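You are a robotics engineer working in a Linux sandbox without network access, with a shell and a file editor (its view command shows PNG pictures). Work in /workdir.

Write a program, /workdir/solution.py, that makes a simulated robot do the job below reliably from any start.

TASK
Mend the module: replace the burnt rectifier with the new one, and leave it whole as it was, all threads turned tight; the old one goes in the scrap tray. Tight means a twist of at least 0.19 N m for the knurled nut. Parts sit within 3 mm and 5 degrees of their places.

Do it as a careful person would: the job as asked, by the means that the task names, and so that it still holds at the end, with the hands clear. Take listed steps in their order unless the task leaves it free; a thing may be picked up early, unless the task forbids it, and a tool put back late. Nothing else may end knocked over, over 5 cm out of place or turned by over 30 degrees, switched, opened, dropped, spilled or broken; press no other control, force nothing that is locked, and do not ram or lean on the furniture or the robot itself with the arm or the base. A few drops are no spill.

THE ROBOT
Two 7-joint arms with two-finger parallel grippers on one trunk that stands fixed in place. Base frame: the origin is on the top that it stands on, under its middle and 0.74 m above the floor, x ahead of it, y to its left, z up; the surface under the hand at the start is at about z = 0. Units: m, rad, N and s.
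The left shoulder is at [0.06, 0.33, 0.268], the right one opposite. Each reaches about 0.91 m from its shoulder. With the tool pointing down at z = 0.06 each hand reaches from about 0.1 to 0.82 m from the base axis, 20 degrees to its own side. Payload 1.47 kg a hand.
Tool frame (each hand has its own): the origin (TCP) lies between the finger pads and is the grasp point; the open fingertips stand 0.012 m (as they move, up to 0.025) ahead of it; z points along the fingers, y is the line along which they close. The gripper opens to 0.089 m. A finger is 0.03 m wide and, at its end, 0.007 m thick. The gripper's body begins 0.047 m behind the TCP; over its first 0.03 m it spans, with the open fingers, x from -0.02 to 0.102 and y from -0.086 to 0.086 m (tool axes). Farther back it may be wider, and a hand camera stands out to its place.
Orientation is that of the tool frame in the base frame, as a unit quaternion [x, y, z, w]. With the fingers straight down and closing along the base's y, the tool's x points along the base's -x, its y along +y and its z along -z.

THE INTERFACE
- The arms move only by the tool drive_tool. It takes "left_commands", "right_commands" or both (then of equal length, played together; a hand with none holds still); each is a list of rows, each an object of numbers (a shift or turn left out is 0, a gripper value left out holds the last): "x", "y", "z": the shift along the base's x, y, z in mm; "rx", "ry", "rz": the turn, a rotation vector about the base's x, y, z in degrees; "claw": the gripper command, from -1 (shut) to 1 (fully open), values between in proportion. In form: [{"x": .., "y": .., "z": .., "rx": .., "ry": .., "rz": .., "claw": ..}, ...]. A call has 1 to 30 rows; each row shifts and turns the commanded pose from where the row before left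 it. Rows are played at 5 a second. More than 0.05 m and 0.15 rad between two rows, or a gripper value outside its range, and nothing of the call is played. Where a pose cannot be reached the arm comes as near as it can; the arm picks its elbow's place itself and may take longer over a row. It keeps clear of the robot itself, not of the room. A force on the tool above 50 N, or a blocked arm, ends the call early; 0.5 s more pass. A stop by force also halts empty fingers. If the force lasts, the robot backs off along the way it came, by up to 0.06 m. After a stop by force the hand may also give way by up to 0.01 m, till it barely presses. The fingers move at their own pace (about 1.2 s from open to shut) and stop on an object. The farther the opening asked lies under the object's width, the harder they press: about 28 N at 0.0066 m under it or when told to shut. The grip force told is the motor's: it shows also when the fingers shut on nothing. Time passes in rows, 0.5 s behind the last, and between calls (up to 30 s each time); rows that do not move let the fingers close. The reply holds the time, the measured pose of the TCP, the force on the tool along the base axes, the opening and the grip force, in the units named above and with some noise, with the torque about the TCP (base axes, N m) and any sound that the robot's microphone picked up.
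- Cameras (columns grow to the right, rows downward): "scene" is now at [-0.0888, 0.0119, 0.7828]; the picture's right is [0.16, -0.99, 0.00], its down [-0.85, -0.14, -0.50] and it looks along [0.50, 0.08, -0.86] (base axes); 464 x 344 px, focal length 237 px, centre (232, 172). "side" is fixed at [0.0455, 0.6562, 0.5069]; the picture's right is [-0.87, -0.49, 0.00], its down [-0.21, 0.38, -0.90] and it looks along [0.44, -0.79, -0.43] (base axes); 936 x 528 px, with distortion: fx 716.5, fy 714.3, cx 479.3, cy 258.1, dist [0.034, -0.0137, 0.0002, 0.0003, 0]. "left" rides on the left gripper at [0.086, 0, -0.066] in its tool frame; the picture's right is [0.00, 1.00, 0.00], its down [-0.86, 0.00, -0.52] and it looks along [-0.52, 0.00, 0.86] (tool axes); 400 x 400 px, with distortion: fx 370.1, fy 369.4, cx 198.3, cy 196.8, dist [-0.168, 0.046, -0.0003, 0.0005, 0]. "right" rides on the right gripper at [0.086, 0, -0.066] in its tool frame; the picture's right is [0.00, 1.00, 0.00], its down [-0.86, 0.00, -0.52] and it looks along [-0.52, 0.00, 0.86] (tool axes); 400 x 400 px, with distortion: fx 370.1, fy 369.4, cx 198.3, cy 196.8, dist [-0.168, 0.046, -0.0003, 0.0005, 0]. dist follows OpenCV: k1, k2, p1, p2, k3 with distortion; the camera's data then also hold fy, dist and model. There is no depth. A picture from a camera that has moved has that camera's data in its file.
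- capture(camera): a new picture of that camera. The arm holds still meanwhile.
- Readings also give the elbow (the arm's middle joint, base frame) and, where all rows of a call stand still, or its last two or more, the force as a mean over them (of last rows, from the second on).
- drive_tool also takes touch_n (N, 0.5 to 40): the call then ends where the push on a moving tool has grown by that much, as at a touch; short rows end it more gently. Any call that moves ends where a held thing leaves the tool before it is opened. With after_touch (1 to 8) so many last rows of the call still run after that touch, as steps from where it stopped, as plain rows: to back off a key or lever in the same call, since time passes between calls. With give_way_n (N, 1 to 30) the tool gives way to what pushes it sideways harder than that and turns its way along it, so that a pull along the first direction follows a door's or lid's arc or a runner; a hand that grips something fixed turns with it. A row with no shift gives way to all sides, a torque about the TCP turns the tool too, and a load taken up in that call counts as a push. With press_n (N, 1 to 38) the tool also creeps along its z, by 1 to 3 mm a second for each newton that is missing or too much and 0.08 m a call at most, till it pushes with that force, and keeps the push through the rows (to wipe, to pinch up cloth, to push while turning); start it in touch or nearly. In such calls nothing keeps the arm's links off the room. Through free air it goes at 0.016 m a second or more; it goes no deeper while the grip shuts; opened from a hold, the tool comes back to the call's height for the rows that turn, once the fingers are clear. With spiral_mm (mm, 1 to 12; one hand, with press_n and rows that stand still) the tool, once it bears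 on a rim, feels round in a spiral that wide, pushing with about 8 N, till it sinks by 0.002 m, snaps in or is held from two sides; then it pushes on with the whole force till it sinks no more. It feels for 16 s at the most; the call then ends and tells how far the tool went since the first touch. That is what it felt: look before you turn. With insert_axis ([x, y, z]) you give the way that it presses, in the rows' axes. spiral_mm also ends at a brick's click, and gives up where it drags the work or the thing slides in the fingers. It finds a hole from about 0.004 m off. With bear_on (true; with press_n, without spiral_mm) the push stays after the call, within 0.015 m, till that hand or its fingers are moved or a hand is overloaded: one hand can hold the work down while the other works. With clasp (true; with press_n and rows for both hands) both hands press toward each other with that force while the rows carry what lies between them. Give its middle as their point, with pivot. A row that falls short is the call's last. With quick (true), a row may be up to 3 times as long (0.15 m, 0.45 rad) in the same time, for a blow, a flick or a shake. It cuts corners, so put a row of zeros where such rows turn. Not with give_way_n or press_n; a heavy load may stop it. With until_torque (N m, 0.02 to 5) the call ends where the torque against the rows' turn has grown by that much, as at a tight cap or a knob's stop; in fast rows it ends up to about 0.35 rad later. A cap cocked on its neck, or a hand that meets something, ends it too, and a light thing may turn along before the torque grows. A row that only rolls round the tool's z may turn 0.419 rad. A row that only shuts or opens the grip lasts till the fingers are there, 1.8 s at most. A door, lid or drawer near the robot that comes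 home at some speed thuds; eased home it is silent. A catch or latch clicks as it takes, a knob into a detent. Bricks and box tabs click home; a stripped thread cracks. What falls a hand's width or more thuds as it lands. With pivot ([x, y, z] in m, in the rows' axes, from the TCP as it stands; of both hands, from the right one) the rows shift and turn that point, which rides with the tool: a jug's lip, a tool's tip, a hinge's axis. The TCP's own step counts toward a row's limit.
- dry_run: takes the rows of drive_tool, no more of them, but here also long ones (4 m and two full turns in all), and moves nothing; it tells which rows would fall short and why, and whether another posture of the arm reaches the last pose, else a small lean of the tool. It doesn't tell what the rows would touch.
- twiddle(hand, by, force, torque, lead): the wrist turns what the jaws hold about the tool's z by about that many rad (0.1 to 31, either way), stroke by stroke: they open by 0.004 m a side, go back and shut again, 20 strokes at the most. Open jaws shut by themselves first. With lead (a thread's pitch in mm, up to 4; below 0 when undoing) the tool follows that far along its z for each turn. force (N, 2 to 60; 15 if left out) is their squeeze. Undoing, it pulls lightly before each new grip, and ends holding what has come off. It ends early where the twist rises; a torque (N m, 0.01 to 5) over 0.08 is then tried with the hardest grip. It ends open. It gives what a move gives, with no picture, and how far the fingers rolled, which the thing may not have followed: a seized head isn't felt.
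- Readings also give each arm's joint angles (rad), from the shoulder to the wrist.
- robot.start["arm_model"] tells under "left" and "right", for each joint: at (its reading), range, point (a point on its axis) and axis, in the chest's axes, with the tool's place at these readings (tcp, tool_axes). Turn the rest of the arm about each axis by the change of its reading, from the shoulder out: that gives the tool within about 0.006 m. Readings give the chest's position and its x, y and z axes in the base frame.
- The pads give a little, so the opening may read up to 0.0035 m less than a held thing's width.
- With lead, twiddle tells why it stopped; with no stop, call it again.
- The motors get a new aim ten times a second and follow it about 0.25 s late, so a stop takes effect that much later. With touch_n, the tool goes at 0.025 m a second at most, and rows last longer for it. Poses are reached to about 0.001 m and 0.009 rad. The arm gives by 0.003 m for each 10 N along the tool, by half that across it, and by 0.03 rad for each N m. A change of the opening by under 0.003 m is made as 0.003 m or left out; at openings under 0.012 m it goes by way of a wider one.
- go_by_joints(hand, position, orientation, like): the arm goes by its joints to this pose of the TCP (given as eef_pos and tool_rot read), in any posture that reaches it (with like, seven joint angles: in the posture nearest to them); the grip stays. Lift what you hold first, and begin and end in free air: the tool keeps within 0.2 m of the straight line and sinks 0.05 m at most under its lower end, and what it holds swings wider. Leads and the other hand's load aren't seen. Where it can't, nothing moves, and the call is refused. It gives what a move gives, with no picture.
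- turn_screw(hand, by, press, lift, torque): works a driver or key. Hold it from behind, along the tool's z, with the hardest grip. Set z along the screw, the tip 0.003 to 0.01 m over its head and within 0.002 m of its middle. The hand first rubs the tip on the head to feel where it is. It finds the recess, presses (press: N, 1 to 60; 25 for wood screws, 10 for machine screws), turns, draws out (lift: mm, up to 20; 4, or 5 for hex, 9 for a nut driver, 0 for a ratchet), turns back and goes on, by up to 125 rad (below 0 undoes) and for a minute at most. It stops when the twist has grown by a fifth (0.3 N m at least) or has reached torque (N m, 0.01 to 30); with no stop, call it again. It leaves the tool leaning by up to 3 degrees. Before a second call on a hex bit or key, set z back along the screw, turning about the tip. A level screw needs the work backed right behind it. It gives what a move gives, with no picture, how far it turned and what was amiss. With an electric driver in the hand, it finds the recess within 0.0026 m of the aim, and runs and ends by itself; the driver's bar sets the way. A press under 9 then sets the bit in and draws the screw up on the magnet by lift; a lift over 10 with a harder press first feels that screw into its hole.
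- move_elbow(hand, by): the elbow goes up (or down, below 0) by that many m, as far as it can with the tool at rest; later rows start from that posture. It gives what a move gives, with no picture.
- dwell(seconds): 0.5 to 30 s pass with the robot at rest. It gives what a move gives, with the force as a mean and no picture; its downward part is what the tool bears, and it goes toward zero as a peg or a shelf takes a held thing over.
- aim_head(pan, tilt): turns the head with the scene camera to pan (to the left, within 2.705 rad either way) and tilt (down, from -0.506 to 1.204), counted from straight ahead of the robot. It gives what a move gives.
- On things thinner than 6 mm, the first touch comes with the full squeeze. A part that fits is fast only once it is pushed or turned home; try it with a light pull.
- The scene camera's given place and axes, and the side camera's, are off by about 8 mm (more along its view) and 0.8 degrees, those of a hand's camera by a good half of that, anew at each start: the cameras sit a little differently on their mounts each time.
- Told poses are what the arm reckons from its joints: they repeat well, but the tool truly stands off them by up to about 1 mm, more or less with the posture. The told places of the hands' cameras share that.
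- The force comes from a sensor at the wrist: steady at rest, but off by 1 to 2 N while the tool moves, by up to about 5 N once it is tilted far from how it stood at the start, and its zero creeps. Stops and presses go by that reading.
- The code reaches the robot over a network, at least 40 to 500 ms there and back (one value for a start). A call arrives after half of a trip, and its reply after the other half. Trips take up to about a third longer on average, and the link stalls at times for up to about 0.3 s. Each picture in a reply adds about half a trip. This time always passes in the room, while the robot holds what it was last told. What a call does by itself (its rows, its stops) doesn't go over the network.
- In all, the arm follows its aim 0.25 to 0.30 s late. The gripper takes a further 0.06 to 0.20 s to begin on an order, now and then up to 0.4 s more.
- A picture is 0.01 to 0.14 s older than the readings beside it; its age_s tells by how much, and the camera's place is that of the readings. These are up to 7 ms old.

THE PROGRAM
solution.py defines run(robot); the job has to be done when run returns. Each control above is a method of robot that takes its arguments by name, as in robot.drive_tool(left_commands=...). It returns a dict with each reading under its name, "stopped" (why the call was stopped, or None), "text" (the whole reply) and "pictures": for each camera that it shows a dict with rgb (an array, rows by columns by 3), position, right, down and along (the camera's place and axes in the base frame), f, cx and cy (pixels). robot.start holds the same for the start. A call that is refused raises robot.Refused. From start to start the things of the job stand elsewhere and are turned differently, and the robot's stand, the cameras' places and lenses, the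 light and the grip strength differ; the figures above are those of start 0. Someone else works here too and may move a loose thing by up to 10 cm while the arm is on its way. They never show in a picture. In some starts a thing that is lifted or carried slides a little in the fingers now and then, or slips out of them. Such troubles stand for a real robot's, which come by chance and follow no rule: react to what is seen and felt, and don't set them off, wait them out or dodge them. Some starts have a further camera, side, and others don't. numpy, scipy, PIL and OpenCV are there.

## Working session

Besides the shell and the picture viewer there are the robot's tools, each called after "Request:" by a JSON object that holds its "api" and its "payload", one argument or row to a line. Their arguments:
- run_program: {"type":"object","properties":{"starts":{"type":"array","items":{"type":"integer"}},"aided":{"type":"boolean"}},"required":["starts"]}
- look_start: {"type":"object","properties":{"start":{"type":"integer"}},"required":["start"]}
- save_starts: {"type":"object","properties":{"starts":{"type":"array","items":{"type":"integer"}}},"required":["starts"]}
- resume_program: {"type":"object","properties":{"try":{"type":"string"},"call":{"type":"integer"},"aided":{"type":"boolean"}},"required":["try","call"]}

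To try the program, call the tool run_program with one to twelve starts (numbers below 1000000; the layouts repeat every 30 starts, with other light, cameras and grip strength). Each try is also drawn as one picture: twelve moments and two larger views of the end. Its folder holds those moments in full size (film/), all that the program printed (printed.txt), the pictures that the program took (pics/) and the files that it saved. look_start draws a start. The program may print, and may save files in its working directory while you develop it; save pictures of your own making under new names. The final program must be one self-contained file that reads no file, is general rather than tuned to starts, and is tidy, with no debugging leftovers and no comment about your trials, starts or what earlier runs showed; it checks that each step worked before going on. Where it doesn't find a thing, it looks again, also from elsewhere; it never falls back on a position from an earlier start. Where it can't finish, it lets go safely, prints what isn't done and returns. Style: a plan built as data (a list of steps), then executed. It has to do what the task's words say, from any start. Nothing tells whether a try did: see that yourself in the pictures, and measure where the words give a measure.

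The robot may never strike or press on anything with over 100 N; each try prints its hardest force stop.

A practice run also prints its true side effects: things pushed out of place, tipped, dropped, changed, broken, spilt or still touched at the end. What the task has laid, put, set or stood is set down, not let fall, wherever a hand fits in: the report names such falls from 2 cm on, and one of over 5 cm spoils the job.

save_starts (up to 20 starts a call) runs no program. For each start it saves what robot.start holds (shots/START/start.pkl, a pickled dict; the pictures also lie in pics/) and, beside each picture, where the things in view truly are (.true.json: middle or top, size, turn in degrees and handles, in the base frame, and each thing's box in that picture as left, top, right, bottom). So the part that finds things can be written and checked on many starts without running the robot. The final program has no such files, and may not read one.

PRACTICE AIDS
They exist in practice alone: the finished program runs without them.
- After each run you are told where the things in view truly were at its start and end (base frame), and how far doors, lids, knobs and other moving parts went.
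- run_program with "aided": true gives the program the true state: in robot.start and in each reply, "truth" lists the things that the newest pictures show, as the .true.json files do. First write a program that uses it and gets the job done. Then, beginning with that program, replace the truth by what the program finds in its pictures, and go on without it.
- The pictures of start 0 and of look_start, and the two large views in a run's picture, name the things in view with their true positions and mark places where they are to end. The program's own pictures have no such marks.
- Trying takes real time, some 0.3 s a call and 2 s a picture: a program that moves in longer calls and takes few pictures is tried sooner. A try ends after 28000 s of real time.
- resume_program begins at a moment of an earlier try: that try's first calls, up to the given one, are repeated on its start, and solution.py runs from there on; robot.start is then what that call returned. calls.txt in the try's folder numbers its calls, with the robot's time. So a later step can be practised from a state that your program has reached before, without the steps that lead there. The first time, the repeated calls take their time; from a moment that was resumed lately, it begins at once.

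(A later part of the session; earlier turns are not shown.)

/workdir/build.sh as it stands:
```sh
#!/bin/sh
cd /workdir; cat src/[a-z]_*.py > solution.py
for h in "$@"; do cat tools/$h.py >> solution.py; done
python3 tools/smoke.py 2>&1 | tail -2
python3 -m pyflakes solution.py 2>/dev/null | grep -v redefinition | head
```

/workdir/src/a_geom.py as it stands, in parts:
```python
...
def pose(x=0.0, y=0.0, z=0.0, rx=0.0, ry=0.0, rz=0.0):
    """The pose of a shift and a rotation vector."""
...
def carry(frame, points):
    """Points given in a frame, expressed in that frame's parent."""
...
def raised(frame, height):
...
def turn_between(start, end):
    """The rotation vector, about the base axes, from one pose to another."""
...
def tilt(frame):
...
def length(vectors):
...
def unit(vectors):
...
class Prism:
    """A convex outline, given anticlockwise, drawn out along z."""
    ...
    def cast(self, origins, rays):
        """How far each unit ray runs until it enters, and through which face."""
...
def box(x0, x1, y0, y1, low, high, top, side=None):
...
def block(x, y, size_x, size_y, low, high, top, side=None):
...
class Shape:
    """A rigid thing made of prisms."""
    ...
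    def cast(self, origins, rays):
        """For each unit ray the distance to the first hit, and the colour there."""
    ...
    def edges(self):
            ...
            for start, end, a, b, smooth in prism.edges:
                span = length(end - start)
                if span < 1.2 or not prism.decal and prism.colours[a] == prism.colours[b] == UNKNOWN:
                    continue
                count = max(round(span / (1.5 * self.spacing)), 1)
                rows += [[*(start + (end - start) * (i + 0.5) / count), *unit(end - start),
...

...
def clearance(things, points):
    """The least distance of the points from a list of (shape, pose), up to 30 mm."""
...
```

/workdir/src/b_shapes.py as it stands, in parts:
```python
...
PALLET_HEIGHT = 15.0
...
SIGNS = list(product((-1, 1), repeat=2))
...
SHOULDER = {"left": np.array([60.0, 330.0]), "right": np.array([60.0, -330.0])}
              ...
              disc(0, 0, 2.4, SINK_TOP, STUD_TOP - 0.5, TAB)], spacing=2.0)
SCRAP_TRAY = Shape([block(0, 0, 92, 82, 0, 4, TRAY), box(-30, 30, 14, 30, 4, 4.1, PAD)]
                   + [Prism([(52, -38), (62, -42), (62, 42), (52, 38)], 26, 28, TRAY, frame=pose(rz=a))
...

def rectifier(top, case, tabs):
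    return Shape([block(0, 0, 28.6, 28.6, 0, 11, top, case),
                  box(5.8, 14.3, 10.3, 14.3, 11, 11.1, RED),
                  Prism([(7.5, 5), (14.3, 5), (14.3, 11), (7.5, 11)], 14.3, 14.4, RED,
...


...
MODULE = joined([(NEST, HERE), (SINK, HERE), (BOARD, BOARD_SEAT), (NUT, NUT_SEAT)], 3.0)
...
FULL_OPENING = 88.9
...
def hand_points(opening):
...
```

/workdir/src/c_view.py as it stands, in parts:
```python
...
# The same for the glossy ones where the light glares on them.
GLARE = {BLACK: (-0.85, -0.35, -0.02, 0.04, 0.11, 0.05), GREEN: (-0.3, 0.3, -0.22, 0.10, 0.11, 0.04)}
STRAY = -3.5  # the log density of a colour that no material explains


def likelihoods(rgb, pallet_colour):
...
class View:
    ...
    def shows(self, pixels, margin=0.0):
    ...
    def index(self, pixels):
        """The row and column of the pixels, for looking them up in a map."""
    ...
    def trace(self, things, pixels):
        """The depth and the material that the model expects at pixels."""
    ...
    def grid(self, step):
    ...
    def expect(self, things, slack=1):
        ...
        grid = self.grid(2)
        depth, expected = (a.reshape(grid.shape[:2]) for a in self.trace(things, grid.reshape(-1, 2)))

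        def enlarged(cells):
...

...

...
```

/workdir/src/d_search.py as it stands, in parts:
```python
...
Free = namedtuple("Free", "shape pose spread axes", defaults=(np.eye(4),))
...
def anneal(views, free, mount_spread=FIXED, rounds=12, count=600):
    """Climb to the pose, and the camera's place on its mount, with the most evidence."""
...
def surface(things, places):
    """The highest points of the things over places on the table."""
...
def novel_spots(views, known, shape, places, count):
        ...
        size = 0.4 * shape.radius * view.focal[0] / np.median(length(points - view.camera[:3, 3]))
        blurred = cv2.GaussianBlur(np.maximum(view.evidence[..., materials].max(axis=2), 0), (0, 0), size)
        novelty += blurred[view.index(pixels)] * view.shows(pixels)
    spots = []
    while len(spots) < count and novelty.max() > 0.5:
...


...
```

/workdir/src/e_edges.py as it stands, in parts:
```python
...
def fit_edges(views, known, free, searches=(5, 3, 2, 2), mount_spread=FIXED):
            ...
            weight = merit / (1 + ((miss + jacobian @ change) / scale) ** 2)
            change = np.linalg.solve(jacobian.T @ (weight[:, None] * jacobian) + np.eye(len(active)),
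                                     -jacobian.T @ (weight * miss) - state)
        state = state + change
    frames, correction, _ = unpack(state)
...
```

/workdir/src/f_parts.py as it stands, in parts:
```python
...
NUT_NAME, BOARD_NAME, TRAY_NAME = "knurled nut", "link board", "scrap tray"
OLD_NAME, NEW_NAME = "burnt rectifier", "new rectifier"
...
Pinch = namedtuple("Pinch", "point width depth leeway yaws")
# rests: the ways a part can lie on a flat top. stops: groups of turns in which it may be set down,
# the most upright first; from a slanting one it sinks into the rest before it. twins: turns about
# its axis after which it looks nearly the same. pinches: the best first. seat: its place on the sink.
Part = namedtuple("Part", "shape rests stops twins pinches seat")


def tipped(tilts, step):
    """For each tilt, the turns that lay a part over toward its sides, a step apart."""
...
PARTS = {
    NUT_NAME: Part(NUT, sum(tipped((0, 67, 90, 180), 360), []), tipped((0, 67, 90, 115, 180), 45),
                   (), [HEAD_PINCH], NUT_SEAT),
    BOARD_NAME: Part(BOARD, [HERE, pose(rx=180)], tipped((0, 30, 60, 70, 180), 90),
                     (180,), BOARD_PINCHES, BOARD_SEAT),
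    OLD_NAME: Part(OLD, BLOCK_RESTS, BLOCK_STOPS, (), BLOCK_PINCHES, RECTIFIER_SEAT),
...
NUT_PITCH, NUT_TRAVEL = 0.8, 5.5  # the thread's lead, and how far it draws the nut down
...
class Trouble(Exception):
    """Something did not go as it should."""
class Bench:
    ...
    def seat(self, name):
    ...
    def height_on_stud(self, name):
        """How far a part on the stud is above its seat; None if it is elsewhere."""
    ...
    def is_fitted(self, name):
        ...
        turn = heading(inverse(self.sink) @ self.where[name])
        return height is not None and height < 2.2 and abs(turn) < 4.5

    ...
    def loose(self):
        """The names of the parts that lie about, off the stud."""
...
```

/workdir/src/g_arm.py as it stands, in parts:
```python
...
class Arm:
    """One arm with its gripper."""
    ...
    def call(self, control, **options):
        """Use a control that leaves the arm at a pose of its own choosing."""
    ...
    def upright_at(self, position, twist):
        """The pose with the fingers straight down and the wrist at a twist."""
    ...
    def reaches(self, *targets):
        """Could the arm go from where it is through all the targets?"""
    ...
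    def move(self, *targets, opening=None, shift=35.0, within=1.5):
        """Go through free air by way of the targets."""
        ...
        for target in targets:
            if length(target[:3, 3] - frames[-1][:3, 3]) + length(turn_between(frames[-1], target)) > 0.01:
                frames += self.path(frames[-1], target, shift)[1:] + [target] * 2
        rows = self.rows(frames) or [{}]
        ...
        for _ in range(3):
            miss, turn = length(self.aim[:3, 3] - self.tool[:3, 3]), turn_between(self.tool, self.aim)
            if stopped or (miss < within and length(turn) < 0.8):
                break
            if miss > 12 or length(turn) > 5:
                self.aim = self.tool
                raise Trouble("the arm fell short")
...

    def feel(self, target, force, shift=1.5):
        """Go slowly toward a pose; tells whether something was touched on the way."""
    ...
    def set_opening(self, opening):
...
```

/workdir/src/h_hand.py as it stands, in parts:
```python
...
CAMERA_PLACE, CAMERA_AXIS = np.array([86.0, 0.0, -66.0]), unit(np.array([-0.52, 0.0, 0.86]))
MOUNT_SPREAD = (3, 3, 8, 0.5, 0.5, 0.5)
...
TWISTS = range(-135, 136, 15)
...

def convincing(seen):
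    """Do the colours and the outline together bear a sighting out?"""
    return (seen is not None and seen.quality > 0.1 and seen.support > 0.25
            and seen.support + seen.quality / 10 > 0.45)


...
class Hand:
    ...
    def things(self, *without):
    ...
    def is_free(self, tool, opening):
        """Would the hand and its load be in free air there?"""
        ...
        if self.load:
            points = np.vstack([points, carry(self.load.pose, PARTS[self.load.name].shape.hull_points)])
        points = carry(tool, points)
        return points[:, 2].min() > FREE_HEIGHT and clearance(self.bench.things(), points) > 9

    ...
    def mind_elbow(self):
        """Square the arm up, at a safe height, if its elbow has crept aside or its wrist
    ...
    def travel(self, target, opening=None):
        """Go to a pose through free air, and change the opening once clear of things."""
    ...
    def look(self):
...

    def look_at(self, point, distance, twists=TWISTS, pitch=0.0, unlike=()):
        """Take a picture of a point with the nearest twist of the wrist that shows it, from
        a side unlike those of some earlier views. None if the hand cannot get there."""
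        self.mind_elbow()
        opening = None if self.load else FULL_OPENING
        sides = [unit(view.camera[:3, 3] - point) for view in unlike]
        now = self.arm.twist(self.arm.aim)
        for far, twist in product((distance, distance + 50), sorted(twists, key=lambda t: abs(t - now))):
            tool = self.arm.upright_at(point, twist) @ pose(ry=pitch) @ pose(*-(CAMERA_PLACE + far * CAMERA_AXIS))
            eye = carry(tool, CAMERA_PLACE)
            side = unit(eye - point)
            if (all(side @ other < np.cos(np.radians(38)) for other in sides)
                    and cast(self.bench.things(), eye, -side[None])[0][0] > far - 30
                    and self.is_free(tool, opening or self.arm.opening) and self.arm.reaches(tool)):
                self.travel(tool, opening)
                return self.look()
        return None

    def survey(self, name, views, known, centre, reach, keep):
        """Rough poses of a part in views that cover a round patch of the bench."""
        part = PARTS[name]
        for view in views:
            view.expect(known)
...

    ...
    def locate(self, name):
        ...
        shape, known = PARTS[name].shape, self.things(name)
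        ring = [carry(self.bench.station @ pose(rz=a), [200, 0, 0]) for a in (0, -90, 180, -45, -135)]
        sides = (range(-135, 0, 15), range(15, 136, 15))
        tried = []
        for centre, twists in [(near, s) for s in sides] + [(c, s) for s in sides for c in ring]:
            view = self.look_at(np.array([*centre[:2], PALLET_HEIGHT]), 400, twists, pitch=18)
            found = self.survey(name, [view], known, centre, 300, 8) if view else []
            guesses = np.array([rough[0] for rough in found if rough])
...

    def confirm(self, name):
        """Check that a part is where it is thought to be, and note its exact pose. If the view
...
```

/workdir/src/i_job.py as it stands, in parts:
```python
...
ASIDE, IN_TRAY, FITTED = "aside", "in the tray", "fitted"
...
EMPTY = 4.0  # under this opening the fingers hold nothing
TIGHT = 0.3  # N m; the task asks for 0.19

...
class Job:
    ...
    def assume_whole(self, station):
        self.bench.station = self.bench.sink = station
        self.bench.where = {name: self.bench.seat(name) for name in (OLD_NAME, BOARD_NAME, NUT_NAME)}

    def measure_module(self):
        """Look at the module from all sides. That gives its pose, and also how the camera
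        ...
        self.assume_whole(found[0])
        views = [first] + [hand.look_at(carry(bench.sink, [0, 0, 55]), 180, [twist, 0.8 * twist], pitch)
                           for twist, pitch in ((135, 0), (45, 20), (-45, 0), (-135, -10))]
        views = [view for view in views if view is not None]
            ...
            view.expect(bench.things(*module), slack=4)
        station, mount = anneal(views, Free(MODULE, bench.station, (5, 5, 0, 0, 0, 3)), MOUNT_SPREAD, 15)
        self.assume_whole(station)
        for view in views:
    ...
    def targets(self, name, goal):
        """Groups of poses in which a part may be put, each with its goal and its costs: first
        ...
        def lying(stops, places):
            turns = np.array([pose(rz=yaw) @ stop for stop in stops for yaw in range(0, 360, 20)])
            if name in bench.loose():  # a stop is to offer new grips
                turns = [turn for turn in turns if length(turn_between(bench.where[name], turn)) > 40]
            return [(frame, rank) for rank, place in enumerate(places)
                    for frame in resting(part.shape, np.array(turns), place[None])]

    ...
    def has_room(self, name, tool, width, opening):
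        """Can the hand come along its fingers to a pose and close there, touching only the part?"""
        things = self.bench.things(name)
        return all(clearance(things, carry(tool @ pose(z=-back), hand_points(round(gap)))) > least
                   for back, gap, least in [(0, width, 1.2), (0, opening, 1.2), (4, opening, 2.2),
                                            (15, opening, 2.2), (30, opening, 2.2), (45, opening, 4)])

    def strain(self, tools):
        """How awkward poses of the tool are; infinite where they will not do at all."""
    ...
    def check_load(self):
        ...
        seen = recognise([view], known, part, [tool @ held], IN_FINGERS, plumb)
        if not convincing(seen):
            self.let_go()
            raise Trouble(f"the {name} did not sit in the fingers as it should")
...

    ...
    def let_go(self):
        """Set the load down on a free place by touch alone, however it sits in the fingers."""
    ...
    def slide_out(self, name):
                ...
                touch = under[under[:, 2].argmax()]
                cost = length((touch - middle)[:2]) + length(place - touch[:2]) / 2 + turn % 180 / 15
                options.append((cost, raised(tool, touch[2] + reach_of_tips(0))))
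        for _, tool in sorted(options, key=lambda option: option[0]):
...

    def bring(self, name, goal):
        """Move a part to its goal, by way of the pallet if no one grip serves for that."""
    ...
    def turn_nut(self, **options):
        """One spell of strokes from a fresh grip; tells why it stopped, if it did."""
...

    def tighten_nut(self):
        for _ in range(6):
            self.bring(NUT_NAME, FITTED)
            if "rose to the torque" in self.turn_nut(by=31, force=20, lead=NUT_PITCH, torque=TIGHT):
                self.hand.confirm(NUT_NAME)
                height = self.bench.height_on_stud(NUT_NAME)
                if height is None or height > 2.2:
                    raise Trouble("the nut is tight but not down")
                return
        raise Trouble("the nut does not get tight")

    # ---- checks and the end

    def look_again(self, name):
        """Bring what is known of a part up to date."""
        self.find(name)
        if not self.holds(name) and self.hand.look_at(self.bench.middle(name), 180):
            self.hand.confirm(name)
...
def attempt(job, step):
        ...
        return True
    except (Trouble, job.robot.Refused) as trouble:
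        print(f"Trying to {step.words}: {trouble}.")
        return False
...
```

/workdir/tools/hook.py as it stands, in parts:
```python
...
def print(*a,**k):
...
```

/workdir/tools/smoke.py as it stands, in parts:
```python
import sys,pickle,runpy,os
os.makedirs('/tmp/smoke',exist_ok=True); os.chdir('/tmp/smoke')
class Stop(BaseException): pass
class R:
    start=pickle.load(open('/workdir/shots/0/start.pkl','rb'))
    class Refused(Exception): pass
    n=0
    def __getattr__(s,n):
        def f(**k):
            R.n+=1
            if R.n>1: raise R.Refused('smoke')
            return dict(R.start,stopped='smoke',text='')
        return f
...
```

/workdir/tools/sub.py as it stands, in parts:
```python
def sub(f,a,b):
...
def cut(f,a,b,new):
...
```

View /workdir/runs/023_start29/film.png

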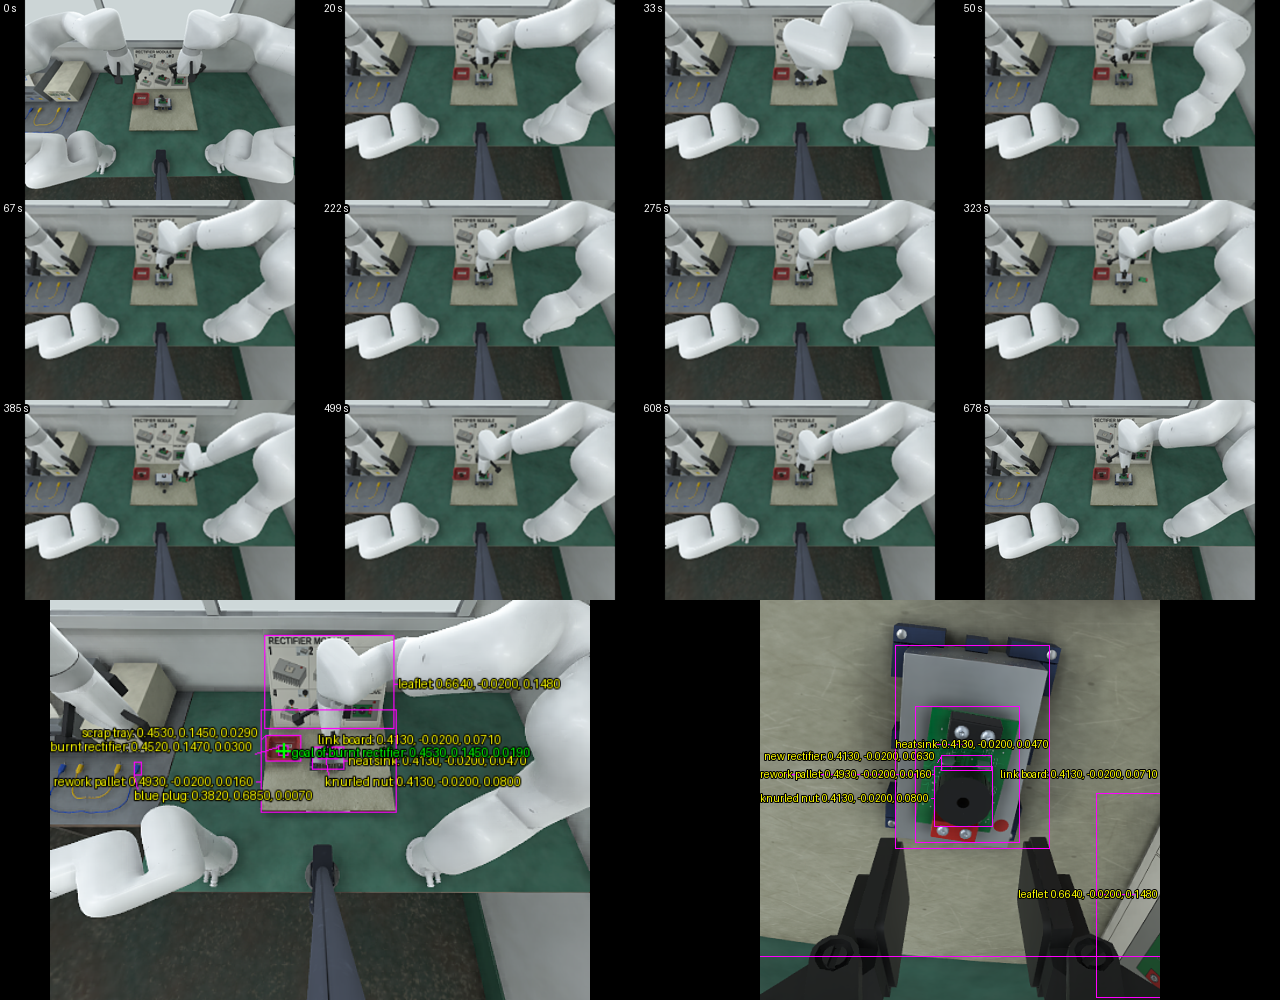

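```bash
cd /workdir && python3 - <<'E'
import pickle,glob,re
for run in sorted(glob.glob('runs/021_*')+glob.glob('runs/015_*')+glob.glob('runs/013_*')):
    L=open(run+'/log.txt').read()
    if '== tighten' not in L: continue
    T=L[L.index('== tighten'):]
    views=[int(x) for x in re.findall(r'rec knurled nut \[(\d+)\]',T)]
    rolls=[float(x) for x in re.findall(r'twiddle .* w[\d.]+ ([-\d.]+)',T)]
    ys=[]
    for n in views:
        t=pickle.load(open(run+'/v%03d.pkl'%n,'rb'))['truth']; ys.append((t['knurled nut']['yaw'],round(t['knurled nut']['centre'][2]*1000,1)))
    print(run[5:],ys,rolls,'net',(ys[0][0]-ys[-1][0])%360)
E
cat > tools/x_torque.py <<'E'


def run(robot):
    arm = Arm(robot, "right")
    nut = np.array([412.4, -20.8, 109.6])
    tool = arm.upright_at(nut, 0)
    arm.move(raised(arm.tool, 30), raised(tool, 80), opening=40)
    print("air", [robot.dwell(seconds=0.5)["right_ft_torque"] for _ in range(4)])
    arm.move(raised(tool, 30))
    def state():
        return [(x["name"][:4], x["yaw"]) for x in robot.capture(camera="right").get("truth", []) if x["name"] in ("knurled nut", "link board", "heat sink")]
    for T in (0.2, 0.25, 0.3, 0.3, 0.35, 0.4, 0.5, 0.6, 0.8, 1.0):
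        arm.move(raised(tool, 25))
        arm.feel(tool, 5, shift=3)
        arm.call("twiddle", by=6, force=20, lead=0.8, torque=T)
        r = arm.reply
        if T == 0.2: print(r["text"])
        print("T", T, r.get("fingers rolled"), r["stopped"], "HEARD" + r["text"].split("heard")[1][:40] if "heard" in r["text"] else "", state())
        arm.set_opening(40)
        arm.move(raised(arm.tool, 25))
E
./build.sh x_torque >/dev/null
```

```text
013_start1 [(-13.0, 85.0), (-44.0, 80.0)] [18.326, 15.708, 4.294] net 31.0
013_start28 [(78.0, 85.0), (46.0, 80.0)] [18.326, 15.708, 3.718] net 32.0
013_start3 [(-7.0, 85.0), (-37.0, 80.0)] [19.024, 15.359, 3.84] net 30.0
013_start4 [(-11.0, 85.0), (-39.0, 80.0)] [9.599, 16.581, 11.938] net 28.0
013_start7 [(-9.0, 85.0), (-34.0, 80.0)] [18.326, 15.708, 4.136] net 25.0
015_start15 [(-7.0, 85.0), (-27.0, 80.0)] [18.326, 15.882, 4.398] net 20.0
015_start4 [(-11.0, 85.0), (-39.0, 80.0)] [18.5, 15.708, 3.578] net 28.0
015_start6 [(172.0, 85.0), (141.0, 80.0)] [18.5, 15.533, 3.84] net 31.0
015_start8 [(-8.0, 85.0), (-36.0, 80.0)] [18.326, 15.708, 4.259] net 28.0
021_start13 [(-39.0, 85.0), (-18.0, 82.0), (-2.0, 80.0), (-80.0, 80.0)] [18.5, 18.5, 1.728] net 41.0
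021_start14 [(-48.0, 85.0), (-19.0, 82.0), (9.0, 80.0), (-90.0, 80.0)] [18.326, 18.326, 2.059] net 42.0
021_start19 [(-44.0, 85.0), (-14.0, 82.0), (16.0, 80.0), (-75.0, 80.0)] [18.326, 18.326, 1.449] net 31.0
021_start21 [(-55.0, 85.0), (-25.0, 82.0), (4.0, 80.0), (-99.0, 80.0)] [18.326, 18.326, 2.077] net 44.0
021_start22 [(-13.0, 85.0), (6.0, 82.0), (26.0, 80.0), (-60.0, 80.0)] [18.5, 18.5, 1.728] net 47.0
021_start29 [(-45.0, 85.0), (-24.0, 82.0), (-6.0, 80.0), (-90.0, 80.0)] [18.5, 18.5, 1.728] net 45.0
```

Request:
{"api": "resume_program", "payload": {
  "try": "runs/021_start29",
  "call": 203,
  "aided": true
}}

```text
start 29: the program ran to its end; ended at 872 s after 66 calls; force stops 0; side effects: none; picture: runs/024_start29/film.png
truly, at the start (base frame, m): new rectifier middle [0.488, -0.009, 0.026], turned 51.0 degrees; link board middle [0.413, -0.02, 0.071], turned -90.0 degrees; knurled nut middle [0.413, -0.02, 0.08], turned -90.0 degrees; burnt rectifier middle [0.413, -0.02, 0.063], turned -90.0 degrees; scrap tray top [0.453, 0.145, 0.019], turned -90.0 degrees; heat sink middle [0.413, -0.02, 0.047], turned -90.0 degrees; scrap tray middle [0.453, 0.145, 0.029], turned -90.0 degrees; rework pallet middle [0.493, -0.02, 0.016], turned -90.0 degrees; leaflet middle [0.664, -0.02, 0.148], turned -90.0 degrees
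truly, at the end (base frame, m): new rectifier middle [0.414, -0.02, 0.063], turned -90.0 degrees; link board middle [0.414, -0.02, 0.071], turned -93.0 degrees; knurled nut middle [0.413, -0.02, 0.08], turned -106.0 degrees; burnt rectifier middle [0.452, 0.147, 0.03], turned -81.0 degrees; scrap tray top [0.453, 0.145, 0.019], turned -90.0 degrees; heat sink middle [0.413, -0.02, 0.047], turned -90.0 degrees; rework pallet middle [0.493, -0.02, 0.016], turned -90.0 degrees; scrap tray middle [0.453, 0.145, 0.029], turned -90.0 degrees; leaflet middle [0.664, -0.02, 0.148], turned -90.0 degrees; blue plug middle [0.382, 0.685, 0.007], turned -90.0 degrees
air [[-0.01, 0.01, 0.0], [-0.01, -0.02, -0.01], [0.0, -0.01, -0.01], [0.01, 0.01, -0.01]]
clock: 637.7
left_eef_pos: [0.2697, 0.4297, 0.3297]
left_tool_rot: [0.175, 0.985, -0.001, 0.0]
left_force: [-0.1, 0.2, 0.4]
left_mean force: [-0.34, 0.06, 0.23]
left_ft_torque: [-0.03, -0.02, 0.0]
left_gripper_width: 0.0888
left_finger_force: 0.0
left_joint angles: [1.098, -1.4, -0.592, 2.334, -0.674, 2.065, -2.871]
left_elbow: [-0.0419, 0.5941, 0.3611]
right_eef_pos: [0.4127, -0.0206, 0.1091]
right_tool_rot: [0.975, 0.223, 0.0, 0.002]
right_force: [-0.2, 0.2, -0.8]
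right_mean force: [0.18, 0.24, -0.85]
right_ft_torque: [-0.02, -0.03, 0.0]
right_gripper_width: 0.0393
right_finger_force: 0.1
right_joint angles: [0.569, 0.166, 0.154, 2.21, -0.04, 0.77, 0.3]
right_elbow: [0.14, -0.269, 0.5481]
chest position: [-0.0, 0.0, 0.268]
chest axes: [[1.0, 0.0, 0.0], [0.0, 1.0, 0.0], [0.0, 0.0, 1.0]]
head pan, tilt: [0.0, 1.148]
fingers rolled: 0.14
strokes: 2
stopped: the twist at the wrist rose to the torque asked for
T 0.2 0.14 the twist at the wrist rose to the torque asked for  [('link', -93.0), ('knur', -87.0), ('heat', -89.0)]
T 0.25 0.175 the twist at the wrist rose to the torque asked for  [('link', -93.0), ('knur', -91.0), ('heat', -89.0)]
T 0.3 0.175 the twist at the wrist rose to the torque asked for  [('link', -93.0), ('knur', -93.0), ('heat', -89.0)]
T 0.3 0.175 the twist at the wrist rose to the torque asked for  [('link', -93.0), ('knur', -94.0), ('heat', -89.0)]
T 0.35 0.175 the twist at the wrist rose to the torque asked for  [('link', -94.0), ('knur', -96.0), ('heat', -90.0)]
T 0.4 0.367 the twist at the wrist rose to the torque asked for  [('link', -93.0), ('knur', -96.0), ('heat', -89.0)]
T 0.5 0.681 the twist at the wrist rose to the torque asked for  [('link', -94.0), ('knur', -97.0), ('heat', -90.0)]
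T 0.6 6.004 None  [('link', -94.0), ('knur', -101.0), ('heat', -90.0)]
T 0.8 6.004 None  [('link', -94.0), ('knur', -103.0), ('heat', -91.0)]
T 1.0 5.061 it turns too hard, or the strokes slip, at about 0.56 N m  [('link', -93.0), ('knur', -106.0), ('heat', -90.0)]
```

```bash
cd /workdir && grep -n '== undo' runs/021_start29/log.txt; cat > tools/x_torque.py <<'E'


def run(robot):
    arm = Arm(robot, "right")
    nut = np.array([412.4, -20.8, 109.0])
    tool = arm.upright_at(nut, 0)
    arm.move(raised(arm.tool, 30), raised(tool, 80), opening=40)
    arm.move(raised(tool, 30))
    def state():
        return [(x["name"][:4], x["yaw"]) for x in robot.capture(camera="right").get("truth", []) if x["name"] in ("knurled nut", "link board", "heat sink")]
    def spell(**k):
        arm.move(raised(tool, 25))
        arm.feel(tool, 5, shift=3)
        arm.call("twiddle", **k)
        r = arm.reply
        print(k.get("torque"), r.get("fingers rolled"), (r["stopped"] or "")[:70], "HEARD" + r["text"].split("heard")[1][:40] if "heard" in r["text"] else "", state())
        arm.set_opening(40)
        arm.move(raised(arm.tool, 25))
    print("as found", state())
    spell(by=-2.0, force=30, lead=-0.8)
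    for T in (0.03, 0.05, 0.075, 0.1, 0.13, 0.16, 0.19, 0.22, 0.25, 0.3, 0.35, 0.4, 0.45, 0.5):
        spell(by=3, force=20, lead=0.8, torque=T)
    spell(by=6, force=20, lead=0.8, torque=1.0)
E
./build.sh x_torque >/dev/null; sed -n 36,50p runs/021_start29/calls.txt
```

```text
8:== undo the nut call 44 cpu 15
36 47.0 s drive_tool
37 47.1 s capture
38 47.8 s dry_run
39 50.4 s drive_tool
40 50.5 s capture
41 50.6 s dry_run
42 51.9 s drive_tool
43 56.6 s drive_tool
44 56.7 s capture
45 60.9 s drive_tool
46 61.9 s drive_tool
47 63.2 s go_by_joints
48 66.9 s drive_tool
49 66.9 s capture
50 68.7 s drive_tool
```

Request:
{"api": "resume_program", "payload": {
  "try": "runs/021_start29",
  "call": 18,
  "aided": true
}}

```text
start 29: the program ran to its end; ended at 359 s after 99 calls; force stops 0; side effects: none; picture: runs/025_start29/film.png
truly, at the start (base frame, m): new rectifier middle [0.488, -0.009, 0.026], turned 51.0 degrees; link board middle [0.413, -0.02, 0.071], turned -90.0 degrees; knurled nut middle [0.413, -0.02, 0.08], turned -90.0 degrees; burnt rectifier middle [0.413, -0.02, 0.063], turned -90.0 degrees; scrap tray top [0.453, 0.145, 0.019], turned -90.0 degrees; heat sink middle [0.413, -0.02, 0.047], turned -90.0 degrees; scrap tray middle [0.453, 0.145, 0.029], turned -90.0 degrees; rework pallet middle [0.493, -0.02, 0.016], turned -90.0 degrees; leaflet middle [0.664, -0.02, 0.148], turned -90.0 degrees
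truly, at the end (base frame, m): new rectifier middle [0.488, -0.009, 0.026], turned 51.0 degrees; link board middle [0.413, -0.02, 0.071], turned -90.0 degrees; knurled nut middle [0.413, -0.02, 0.08], turned -154.0 degrees; burnt rectifier middle [0.413, -0.02, 0.063], turned -90.0 degrees; scrap tray top [0.453, 0.145, 0.019], turned -90.0 degrees; heat sink middle [0.413, -0.02, 0.047], turned -90.0 degrees; rework pallet middle [0.493, -0.02, 0.016], turned -90.0 degrees; scrap tray middle [0.453, 0.145, 0.029], turned -90.0 degrees; leaflet middle [0.664, -0.02, 0.148], turned -90.0 degrees; blue plug middle [0.382, 0.685, 0.007], turned -90.0 degrees
as found [('link', -90.0), ('knur', -90.0), ('heat', -90.0)]
None -2.007   [('link', -90.0), ('knur', 25.0), ('heat', -90.0)]
0.03 1.1 the twist at the wrist rose to the torque asked for  [('link', -90.0), ('knur', -51.0), ('heat', -90.0)]
0.05 0.297 the twist at the wrist rose to the torque asked for  [('link', -90.0), ('knur', -75.0), ('heat', -90.0)]
0.075 0.017 the twist at the wrist rose to the torque asked for  [('link', -90.0), ('knur', -85.0), ('heat', -90.0)]
0.1 0.017 the twist at the wrist rose to the torque asked for  [('link', -89.0), ('knur', -93.0), ('heat', -89.0)]
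0.13 0.017 the twist at the wrist rose to the torque asked for  [('link', -89.0), ('knur', -102.0), ('heat', -89.0)]
0.16 0.017 the twist at the wrist rose to the torque asked for  [('link', -90.0), ('knur', -115.0), ('heat', -90.0)]
0.19 0.017 the twist at the wrist rose to the torque asked for  [('link', -89.0), ('knur', -120.0), ('heat', -89.0)]
0.22 0.017 the twist at the wrist rose to the torque asked for  [('link', -89.0), ('knur', -123.0), ('heat', -89.0)]
0.25 0.017 the twist at the wrist rose to the torque asked for  [('link', -89.0), ('knur', -127.0), ('heat', -89.0)]
0.3 0.192 the twist at the wrist rose to the torque asked for  [('link', -89.0), ('knur', -133.0), ('heat', -89.0)]
0.35 0.175 the twist at the wrist rose to the torque asked for  [('link', -89.0), ('knur', -138.0), ('heat', -89.0)]
0.4 0.175 the twist at the wrist rose to the torque asked for  [('link', -89.0), ('knur', -143.0), ('heat', -89.0)]
0.45 0.524 the twist at the wrist rose to the torque asked for  [('link', -90.0), ('knur', -148.0), ('heat', -90.0)]
0.5 1.257 the twist at the wrist rose to the torque asked for  [('link', -90.0), ('knur', -150.0), ('heat', -90.0)]
1.0 6.004   [('link', -90.0), ('knur', -154.0), ('heat', -90.0)]
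```

```bash
cd /workdir && cat tools/sub.py && python3 - <<'E'
exec(open('/workdir/tools/sub.py').read())
sub('i_','''TIGHT = 0.3  # N m; the task asks for 0.19''','''SNUG, FIRM = 0.3, 0.4  # N m; the task asks for 0.19, and the reading is noisy in a hard grip''')
cut('i_','    def tighten_nut(self):','    # ---- checks and the end','''    def tighten_nut(self):
        """Run the nut down until the twist rises, then prove that from a fresh grip."""
        def twist_rises(by, torque):
            stopped = self.turn_nut(by=by, force=20, lead=NUT_PITCH, torque=torque)
            return "rose to the torque" in stopped

        for _ in range(6):
            self.bring(NUT_NAME, FITTED)
            if twist_rises(31, SNUG) and (twist_rises(1.5, FIRM) or twist_rises(1.0, SNUG)):
                self.hand.confirm(NUT_NAME)
                height = self.bench.height_on_stud(NUT_NAME)
                if height is None or height > 2.2:
                    raise Trouble("the nut is tight but not down")
                return
        raise Trouble("the nut does not get tight")

''')
sub('i_','''    except (Trouble, job.robot.Refused) as trouble:
''','''    except Exception as trouble:  # whatever went wrong, the run must still end safely
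''')
sub('f_','abs(turn) < 4.5','abs(turn) < 3.8')
cut('h_','    def look_at(self','    def survey(self','''    def look_at(self, point, distance, twists=TWISTS, pitch=0.0, unlike=()):
        """Take a picture of a point with the nearest twist of the wrist that shows it, from
        a side unlike those of some earlier views. None if the hand cannot get there."""
        self.mind_elbow()
        arm, opening = self.arm, None if self.load else FULL_OPENING
        sides = [unit(view.camera[:3, 3] - point) for view in unlike]
        stances = (distance, pitch), (distance + 50, pitch), (distance, pitch - 18)
        twists = sorted(twists, key=lambda twist: abs(twist - arm.twist(arm.aim)))
        for (far, lean), twist in product(stances, twists):
            tool = (arm.upright_at(point, twist) @ pose(ry=lean)
                    @ pose(*-(CAMERA_PLACE + far * CAMERA_AXIS)))
            beyond = pose(*(20 * unit(tool[:2, 3] - SHOULDER[arm.hand]))) @ tool
            eye = carry(tool, CAMERA_PLACE)
            side = unit(eye - point)
            if (all(side @ other < np.cos(np.radians(38)) for other in sides)
                    and cast(self.bench.things(), eye, -side[None])[0][0] > far - 30
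                    and self.is_free(tool, opening or arm.opening) and arm.reaches(tool, beyond)):
                self.travel(tool, opening)
                return self.look()
        return None

''')
sub('h_','''            view = self.look_at(np.array([*centre[:2], PALLET_HEIGHT]), 400, twists, pitch=18)
''','''            view = self.look_at(surface(known, centre[None, :2])[0], 400, twists, pitch=18)
''')
E
CL=1 python3 tools/showrec.py runs/021_start14 28 34 2>&1 | tail -3
```

```text
def sub(f,a,b):
    import glob
    p=glob.glob('/workdir/src/'+f+'*')[0]
    s=open(p).read(); assert s.count(a)==1,(f,a,s.count(a)); open(p,'w').write(s.replace(a,b))

def cut(f,a,b,new):
    import glob
    p=glob.glob('/workdir/src/'+f+'*')[0]; s=open(p).read(); i=s.index(a); j=s.index(b,i); open(p,'w').write(s[:i]+new+s[j:])
    run=glob.glob('runs/'+sys.argv[1])[0]; ims=[]; lab=[]
        ~~~~~~~~~~~~~~~~~~~~~~~~~~~~~~^^^
IndexError: list index out of range
```

```bash
cd /workdir && CL=1 python3 tools/showrec.py 021_start14 28 34 2>&1 | tail -3
```

```text
(no output)
```

View /workdir/view/a.png

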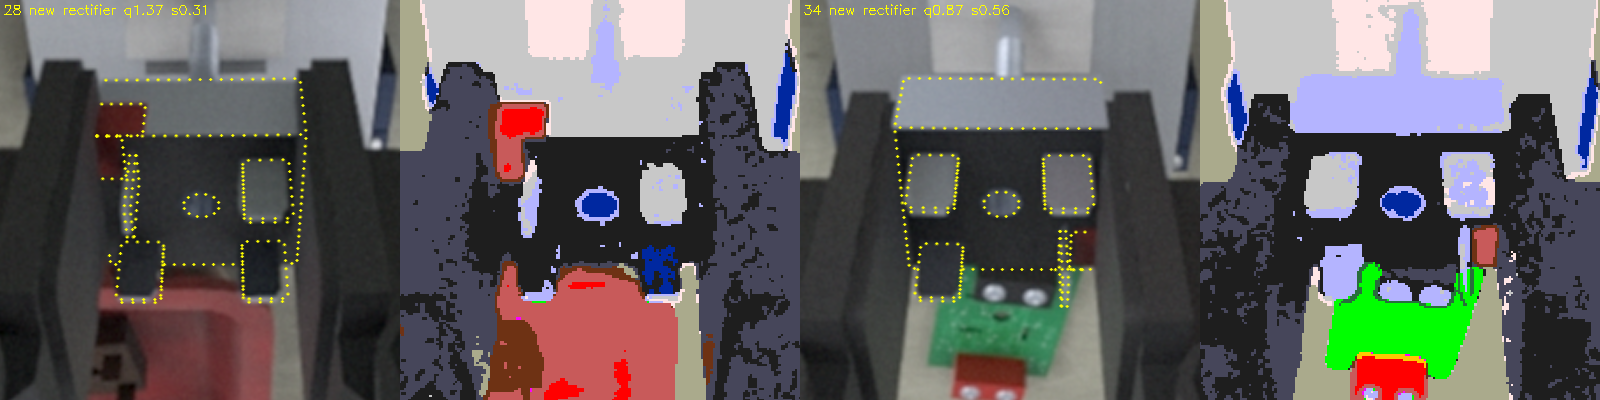

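```bash
cd /workdir && python3 - <<'E'
import pickle,glob,numpy as np
exec(open('/workdir/tools/dev.py').read())
rows=[]
for f in sorted(glob.glob('runs/01[5-9]*/rec*_1.pkl')+glob.glob('runs/02[01]*/rec*_1.pkl')):
    r=pickle.load(open(f,'rb')); t=r['truth']
    if r['axes'] is None or t is None: continue
    P,q,s,l=r['result']; g=r['guesses'][0]
    e=length(carry(P,[0,0,t['size'][2]*500])-1000*np.array(t['centre'])); te=abs(tilt(P)-t['tilt'])
    c=PARTS[r['name']].shape.centre
    rows.append((s+q/10,f[5:],r['name'][:6],q,s,e,te,length(carry(P,c)-carry(g,c))))
rows.sort()
print(len(rows))
for r in rows[:28]: print('%.2f %s %s q%.2f s%.2f err %.1f tilt %.0f moved %.1f'%r)
E
```

```text
256
0.44 021_start14/rec028_1.pkl new re q1.37 s0.31 err 1.8 tilt 1 moved 1.2
0.46 021_start13/rec038_1.pkl new re q1.42 s0.32 err 1.9 tilt 1 moved 4.4
0.48 019_start5/rec283_1.pkl new re q1.79 s0.30 err 8.0 tilt 19 moved 8.2
0.50 020_start12/rec051_1.pkl knurle q1.47 s0.35 err 1.5 tilt 1 moved 0.2
0.50 016_start2/rec020_1.pkl link b q1.44 s0.36 err 2.7 tilt 1 moved 1.5
0.52 021_start13/rec044_1.pkl knurle q2.08 s0.31 err 0.6 tilt 3 moved 0.4
0.52 016_start2/rec027_1.pkl new re q1.00 s0.42 err 0.9 tilt 0 moved 0.8
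0.53 019_start9/rec140_1.pkl knurle q0.88 s0.44 err 1.8 tilt 3 moved 1.6
0.53 021_start22/rec032_1.pkl knurle q1.97 s0.33 err 1.7 tilt 1 moved 0.3
0.54 020_start5/rec164_1.pkl link b q1.02 s0.44 err 1.1 tilt 0 moved 0.4
0.55 021_start21/rec016_1.pkl knurle q1.77 s0.38 err 0.5 tilt 0 moved 0.1
0.55 020_start28/rec179_1.pkl burnt  q1.55 s0.40 err 1.7 tilt 6 moved 1.6
0.55 019_start2/rec091_1.pkl burnt  q2.08 s0.35 err 10.0 tilt 10 moved 9.4
0.56 019_start2/rec097_1.pkl burnt  q2.15 s0.34 err 8.3 tilt 8 moved 8.7
0.56 019_start5/rec305_1.pkl knurle q1.66 s0.40 err 2.1 tilt 0 moved 2.5
0.56 021_start14/rec047_1.pkl knurle q2.20 s0.34 err 1.0 tilt 4 moved 0.5
0.57 019_start9/rec100_1.pkl link b q1.77 s0.39 err 1.1 tilt 0 moved 0.3
0.57 019_start2/rec058_1.pkl knurle q2.31 s0.34 err 9.9 tilt 1 moved 9.4
0.59 015_start15/rec017_1.pkl link b q1.72 s0.42 err 0.8 tilt 1 moved 0.7
0.60 020_start28/rec185_1.pkl new re q1.15 s0.48 err 1.9 tilt 2 moved 4.7
0.60 019_start5/rec189_1.pkl knurle q1.23 s0.47 err 1.2 tilt 0 moved 1.0
0.60 020_start12/rec111_1.pkl knurle q2.34 s0.37 err 5.1 tilt 2 moved 5.0
0.61 015_start4/rec031_1.pkl new re q1.08 s0.50 err 0.8 tilt 1 moved 0.6
0.61 019_start2/rec021_1.pkl link b q1.55 s0.46 err 0.9 tilt 0 moved 0.9
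0.62 019_start2/rec109_1.pkl knurle q1.79 s0.44 err 0.9 tilt 1 moved 0.4
0.63 015_start4/rec034_1.pkl link b q1.41 s0.49 err 1.3 tilt 0 moved 0.7
0.64 017_start9/rec027_1.pkl burnt  q2.26 s0.41 err 1.3 tilt 0 moved 0.4
0.64 019_start18/rec050_1.pkl knurle q1.17 s0.52 err 0.9 tilt 3 moved 0.9
```

```bash
cd /workdir && python3 - <<'E'
exec(open('/workdir/tools/sub.py').read())
sub('h_','''def convincing(seen):
    """Do the colours and the outline together bear a sighting out?"""
    return (seen is not None and seen.quality > 0.1 and seen.support > 0.25
            and seen.support + seen.quality / 10 > 0.45)''','''def convincing(seen, bar=0.45):
    """Do the colours and the outline together bear a sighting out?"""
    return (seen is not None and seen.quality > 0.1 and seen.support > bar - 0.2
            and seen.support + seen.quality / 10 > bar)''')
sub('i_','''        if not convincing(seen):
            self.let_go()''','''        if not convincing(seen, bar=0.35):  # the fingers already tell that it is there
            self.let_go()''')
sub('a_','''                span = length(end - start)
                if span < 1.2 or not prism.decal and prism.colours[a] == prism.colours[b] == UNKNOWN:
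''','''                span = length(end - start)
                unseen = not prism.decal and prism.colours[a] == prism.colours[b] == UNKNOWN
                if span < 1.2 or unseen:
''')
cut('b_','SCRAP_TRAY = Shape(','\n\ndef rectifier','''TRAY_RIM = ([([(52, -38), (62, -42), (62, 42), (52, 38)], turn) for turn in (0, 180)]
            + [([(47, -43), (57, -47), (57, 47), (47, 43)], turn) for turn in (90, 270)]
            + [(np.array([(52, 38), (62, 42), (56, 51), (47, 57), (43, 47)])[::sx * sy] * (sx, sy),
                0) for sx, sy in SIGNS])
SCRAP_TRAY = Shape([block(0, 0, 92, 82, 0, 4, TRAY), box(-30, 30, 14, 30, 4, 4.1, PAD)]
                   + [Prism(piece, 26, 28, TRAY, frame=pose(rz=turn)) for piece, turn in TRAY_RIM]
                   + [box(s * 45, s * 52, -44, 44, 4, 26, TRAY) for s in (-1, 1)]
                   + [box(-49, 49, s * 40, s * 47, 4, 26, TRAY) for s in (-1, 1)], spacing=4.0)
''')
sub('c_','''GLARE = {BLACK: (-0.85, -0.35, -0.02, 0.04, 0.11, 0.05), GREEN: (-0.3, 0.3, -0.22, 0.10, 0.11, 0.04)}''','''GLARE = {
    BLACK: (-0.85, -0.35, -0.02, 0.04, 0.11, 0.05),
    GREEN: (-0.3, 0.3, -0.22, 0.10, 0.11, 0.04),
}''')
sub('c_','''        depth, expected = (a.reshape(grid.shape[:2]) for a in self.trace(things, grid.reshape(-1, 2)))
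''','''        depth, expected = (values.reshape(grid.shape[:2])
                           for values in self.trace(things, grid.reshape(-1, 2)))
''')
sub('d_','''        blurred = cv2.GaussianBlur(np.maximum(view.evidence[..., materials].max(axis=2), 0), (0, 0), size)
        novelty += blurred[view.index(pixels)] * view.shows(pixels)
''','''        surprise = np.maximum(view.evidence[..., materials].max(axis=2), 0)
        novelty += cv2.GaussianBlur(surprise, (0, 0), size)[view.index(pixels)] * view.shows(pixels)
''')
sub('e_','''            change = np.linalg.solve(jacobian.T @ (weight[:, None] * jacobian) + np.eye(len(active)),
                                     -jacobian.T @ (weight * miss) - state)
''','''            stiffness = jacobian.T @ (weight[:, None] * jacobian) + np.eye(len(active))
            change = np.linalg.solve(stiffness, -jacobian.T @ (weight * miss) - state)
''')
sub('f_','''# rests: the ways a part can lie on a flat top. stops: groups of turns in which it may be set down,
# the most upright first; from a slanting one it sinks into the rest before it. twins: turns about
# its axis after which it looks nearly the same. pinches: the best first. seat: its place on the sink.
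''','''# rests: the ways a part can lie on a flat top.
# stops: groups of turns in which it may be set down, the most upright first; from a slanting
#     one it sinks into the rest before it.
# twins: turns about its axis after which it looks nearly the same.
# pinches: the best first.
# seat: its place on the heat sink.
''')
sub('g_','''            if length(target[:3, 3] - frames[-1][:3, 3]) + length(turn_between(frames[-1], target)) > 0.01:
''','''            if not np.allclose(frames[-1], target, rtol=0, atol=1e-3):
''')
sub('g_','''            miss, turn = length(self.aim[:3, 3] - self.tool[:3, 3]), turn_between(self.tool, self.aim)
            if stopped or (miss < within and length(turn) < 0.8):
                break
            if miss > 12 or length(turn) > 5:
''','''            miss = length(self.aim[:3, 3] - self.tool[:3, 3])
            turn = length(turn_between(self.tool, self.aim))
            if stopped or (miss < within and turn < 0.8):
                break
            if miss > 12 or turn > 5:
''')
sub('h_','''            points = np.vstack([points, carry(self.load.pose, PARTS[self.load.name].shape.hull_points)])
''','''            name, held = self.load
            points = np.vstack([points, carry(held, PARTS[name].shape.hull_points)])
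''')
sub('h_','''        ring = [carry(self.bench.station @ pose(rz=a), [200, 0, 0]) for a in (0, -90, 180, -45, -135)]
''','''        ring = [carry(self.bench.station @ pose(rz=angle), [200, 0, 0])
                for angle in (0, -90, 180, -45, -135)]
''')
sub('i_','''        self.bench.where = {name: self.bench.seat(name) for name in (OLD_NAME, BOARD_NAME, NUT_NAME)}
''','''        self.bench.where = {name: self.bench.seat(name)
                            for name in (OLD_NAME, BOARD_NAME, NUT_NAME)}
''')
sub('i_','''        views = [first] + [hand.look_at(carry(bench.sink, [0, 0, 55]), 180, [twist, 0.8 * twist], pitch)
''','''        middle = carry(bench.sink, [0, 0, 55])
        views = [first] + [hand.look_at(middle, 180, [twist, 0.8 * twist], pitch)
''')
sub('i_','''        station, mount = anneal(views, Free(MODULE, bench.station, (5, 5, 0, 0, 0, 3)), MOUNT_SPREAD, 15)
''','''        rough = Free(MODULE, bench.station, (5, 5, 0, 0, 0, 3))
        station, mount = anneal(views, rough, MOUNT_SPREAD, rounds=15)
''')
sub('i_','''            if name in bench.loose():  # a stop is to offer new grips
                turns = [turn for turn in turns if length(turn_between(bench.where[name], turn)) > 40]
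''','''            if name in bench.loose():  # a stop is to offer new grips
                turns = [t for t in turns if length(turn_between(bench.where[name], t)) > 40]
''')
sub('i_','''        things = self.bench.things(name)
        return all(clearance(things, carry(tool @ pose(z=-back), hand_points(round(gap)))) > least
                   for back, gap, least in [(0, width, 1.2), (0, opening, 1.2), (4, opening, 2.2),
                                            (15, opening, 2.2), (30, opening, 2.2), (45, opening, 4)])
''','''        things = self.bench.things(name)
        stages = [(0, width, 1.2), (0, opening, 1.2), (4, opening, 2.2), (15, opening, 2.2),
                  (30, opening, 2.2), (45, opening, 4)]
        return all(clearance(things, carry(tool @ pose(z=-back), hand_points(round(gap)))) > least
                   for back, gap, least in stages)
''')
sub('i_','''                cost = length((touch - middle)[:2]) + length(place - touch[:2]) / 2 + turn % 180 / 15
''','''                cost = (length((touch - middle)[:2]) + length(place - touch[:2]) / 2
                        + turn % 180 / 15)
''')
E
awk 'length>100{print FILENAME": "FNR": "length": "$0}' src/*.py; ./build.sh hook; rm -f log.txt; python3 - <<'E'
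import re,ast
s=''.join(open(f).read() for f in sorted(__import__('glob').glob('/workdir/src/*.py')))
t=ast.parse(s)
names=set()
for n in ast.walk(t):
    if isinstance(n,(ast.FunctionDef,ast.ClassDef)): names.add(n.name)
for n in t.body:
    if isinstance(n,ast.Assign):
        for x in ast.walk(n.targets[0]):
            if isinstance(x,ast.Name): names.add(x.id)
print([n for n in names if len(re.findall(r'\b'+n+r'\b',s))<2])
E
```

```text
Not done: move the left arm out of the way; find the module; find the scrap tray; find the new rectifier; undo the nut; set the nut aside; set the link board aside; put the burnt rectifier in the scrap tray; fit the new rectifier, red corner to red dot; fit the link board; set the nut on the stud; tighten the nut; check that the link board sits square; check that the burnt rectifier is in the tray
smoke ok
[]
```

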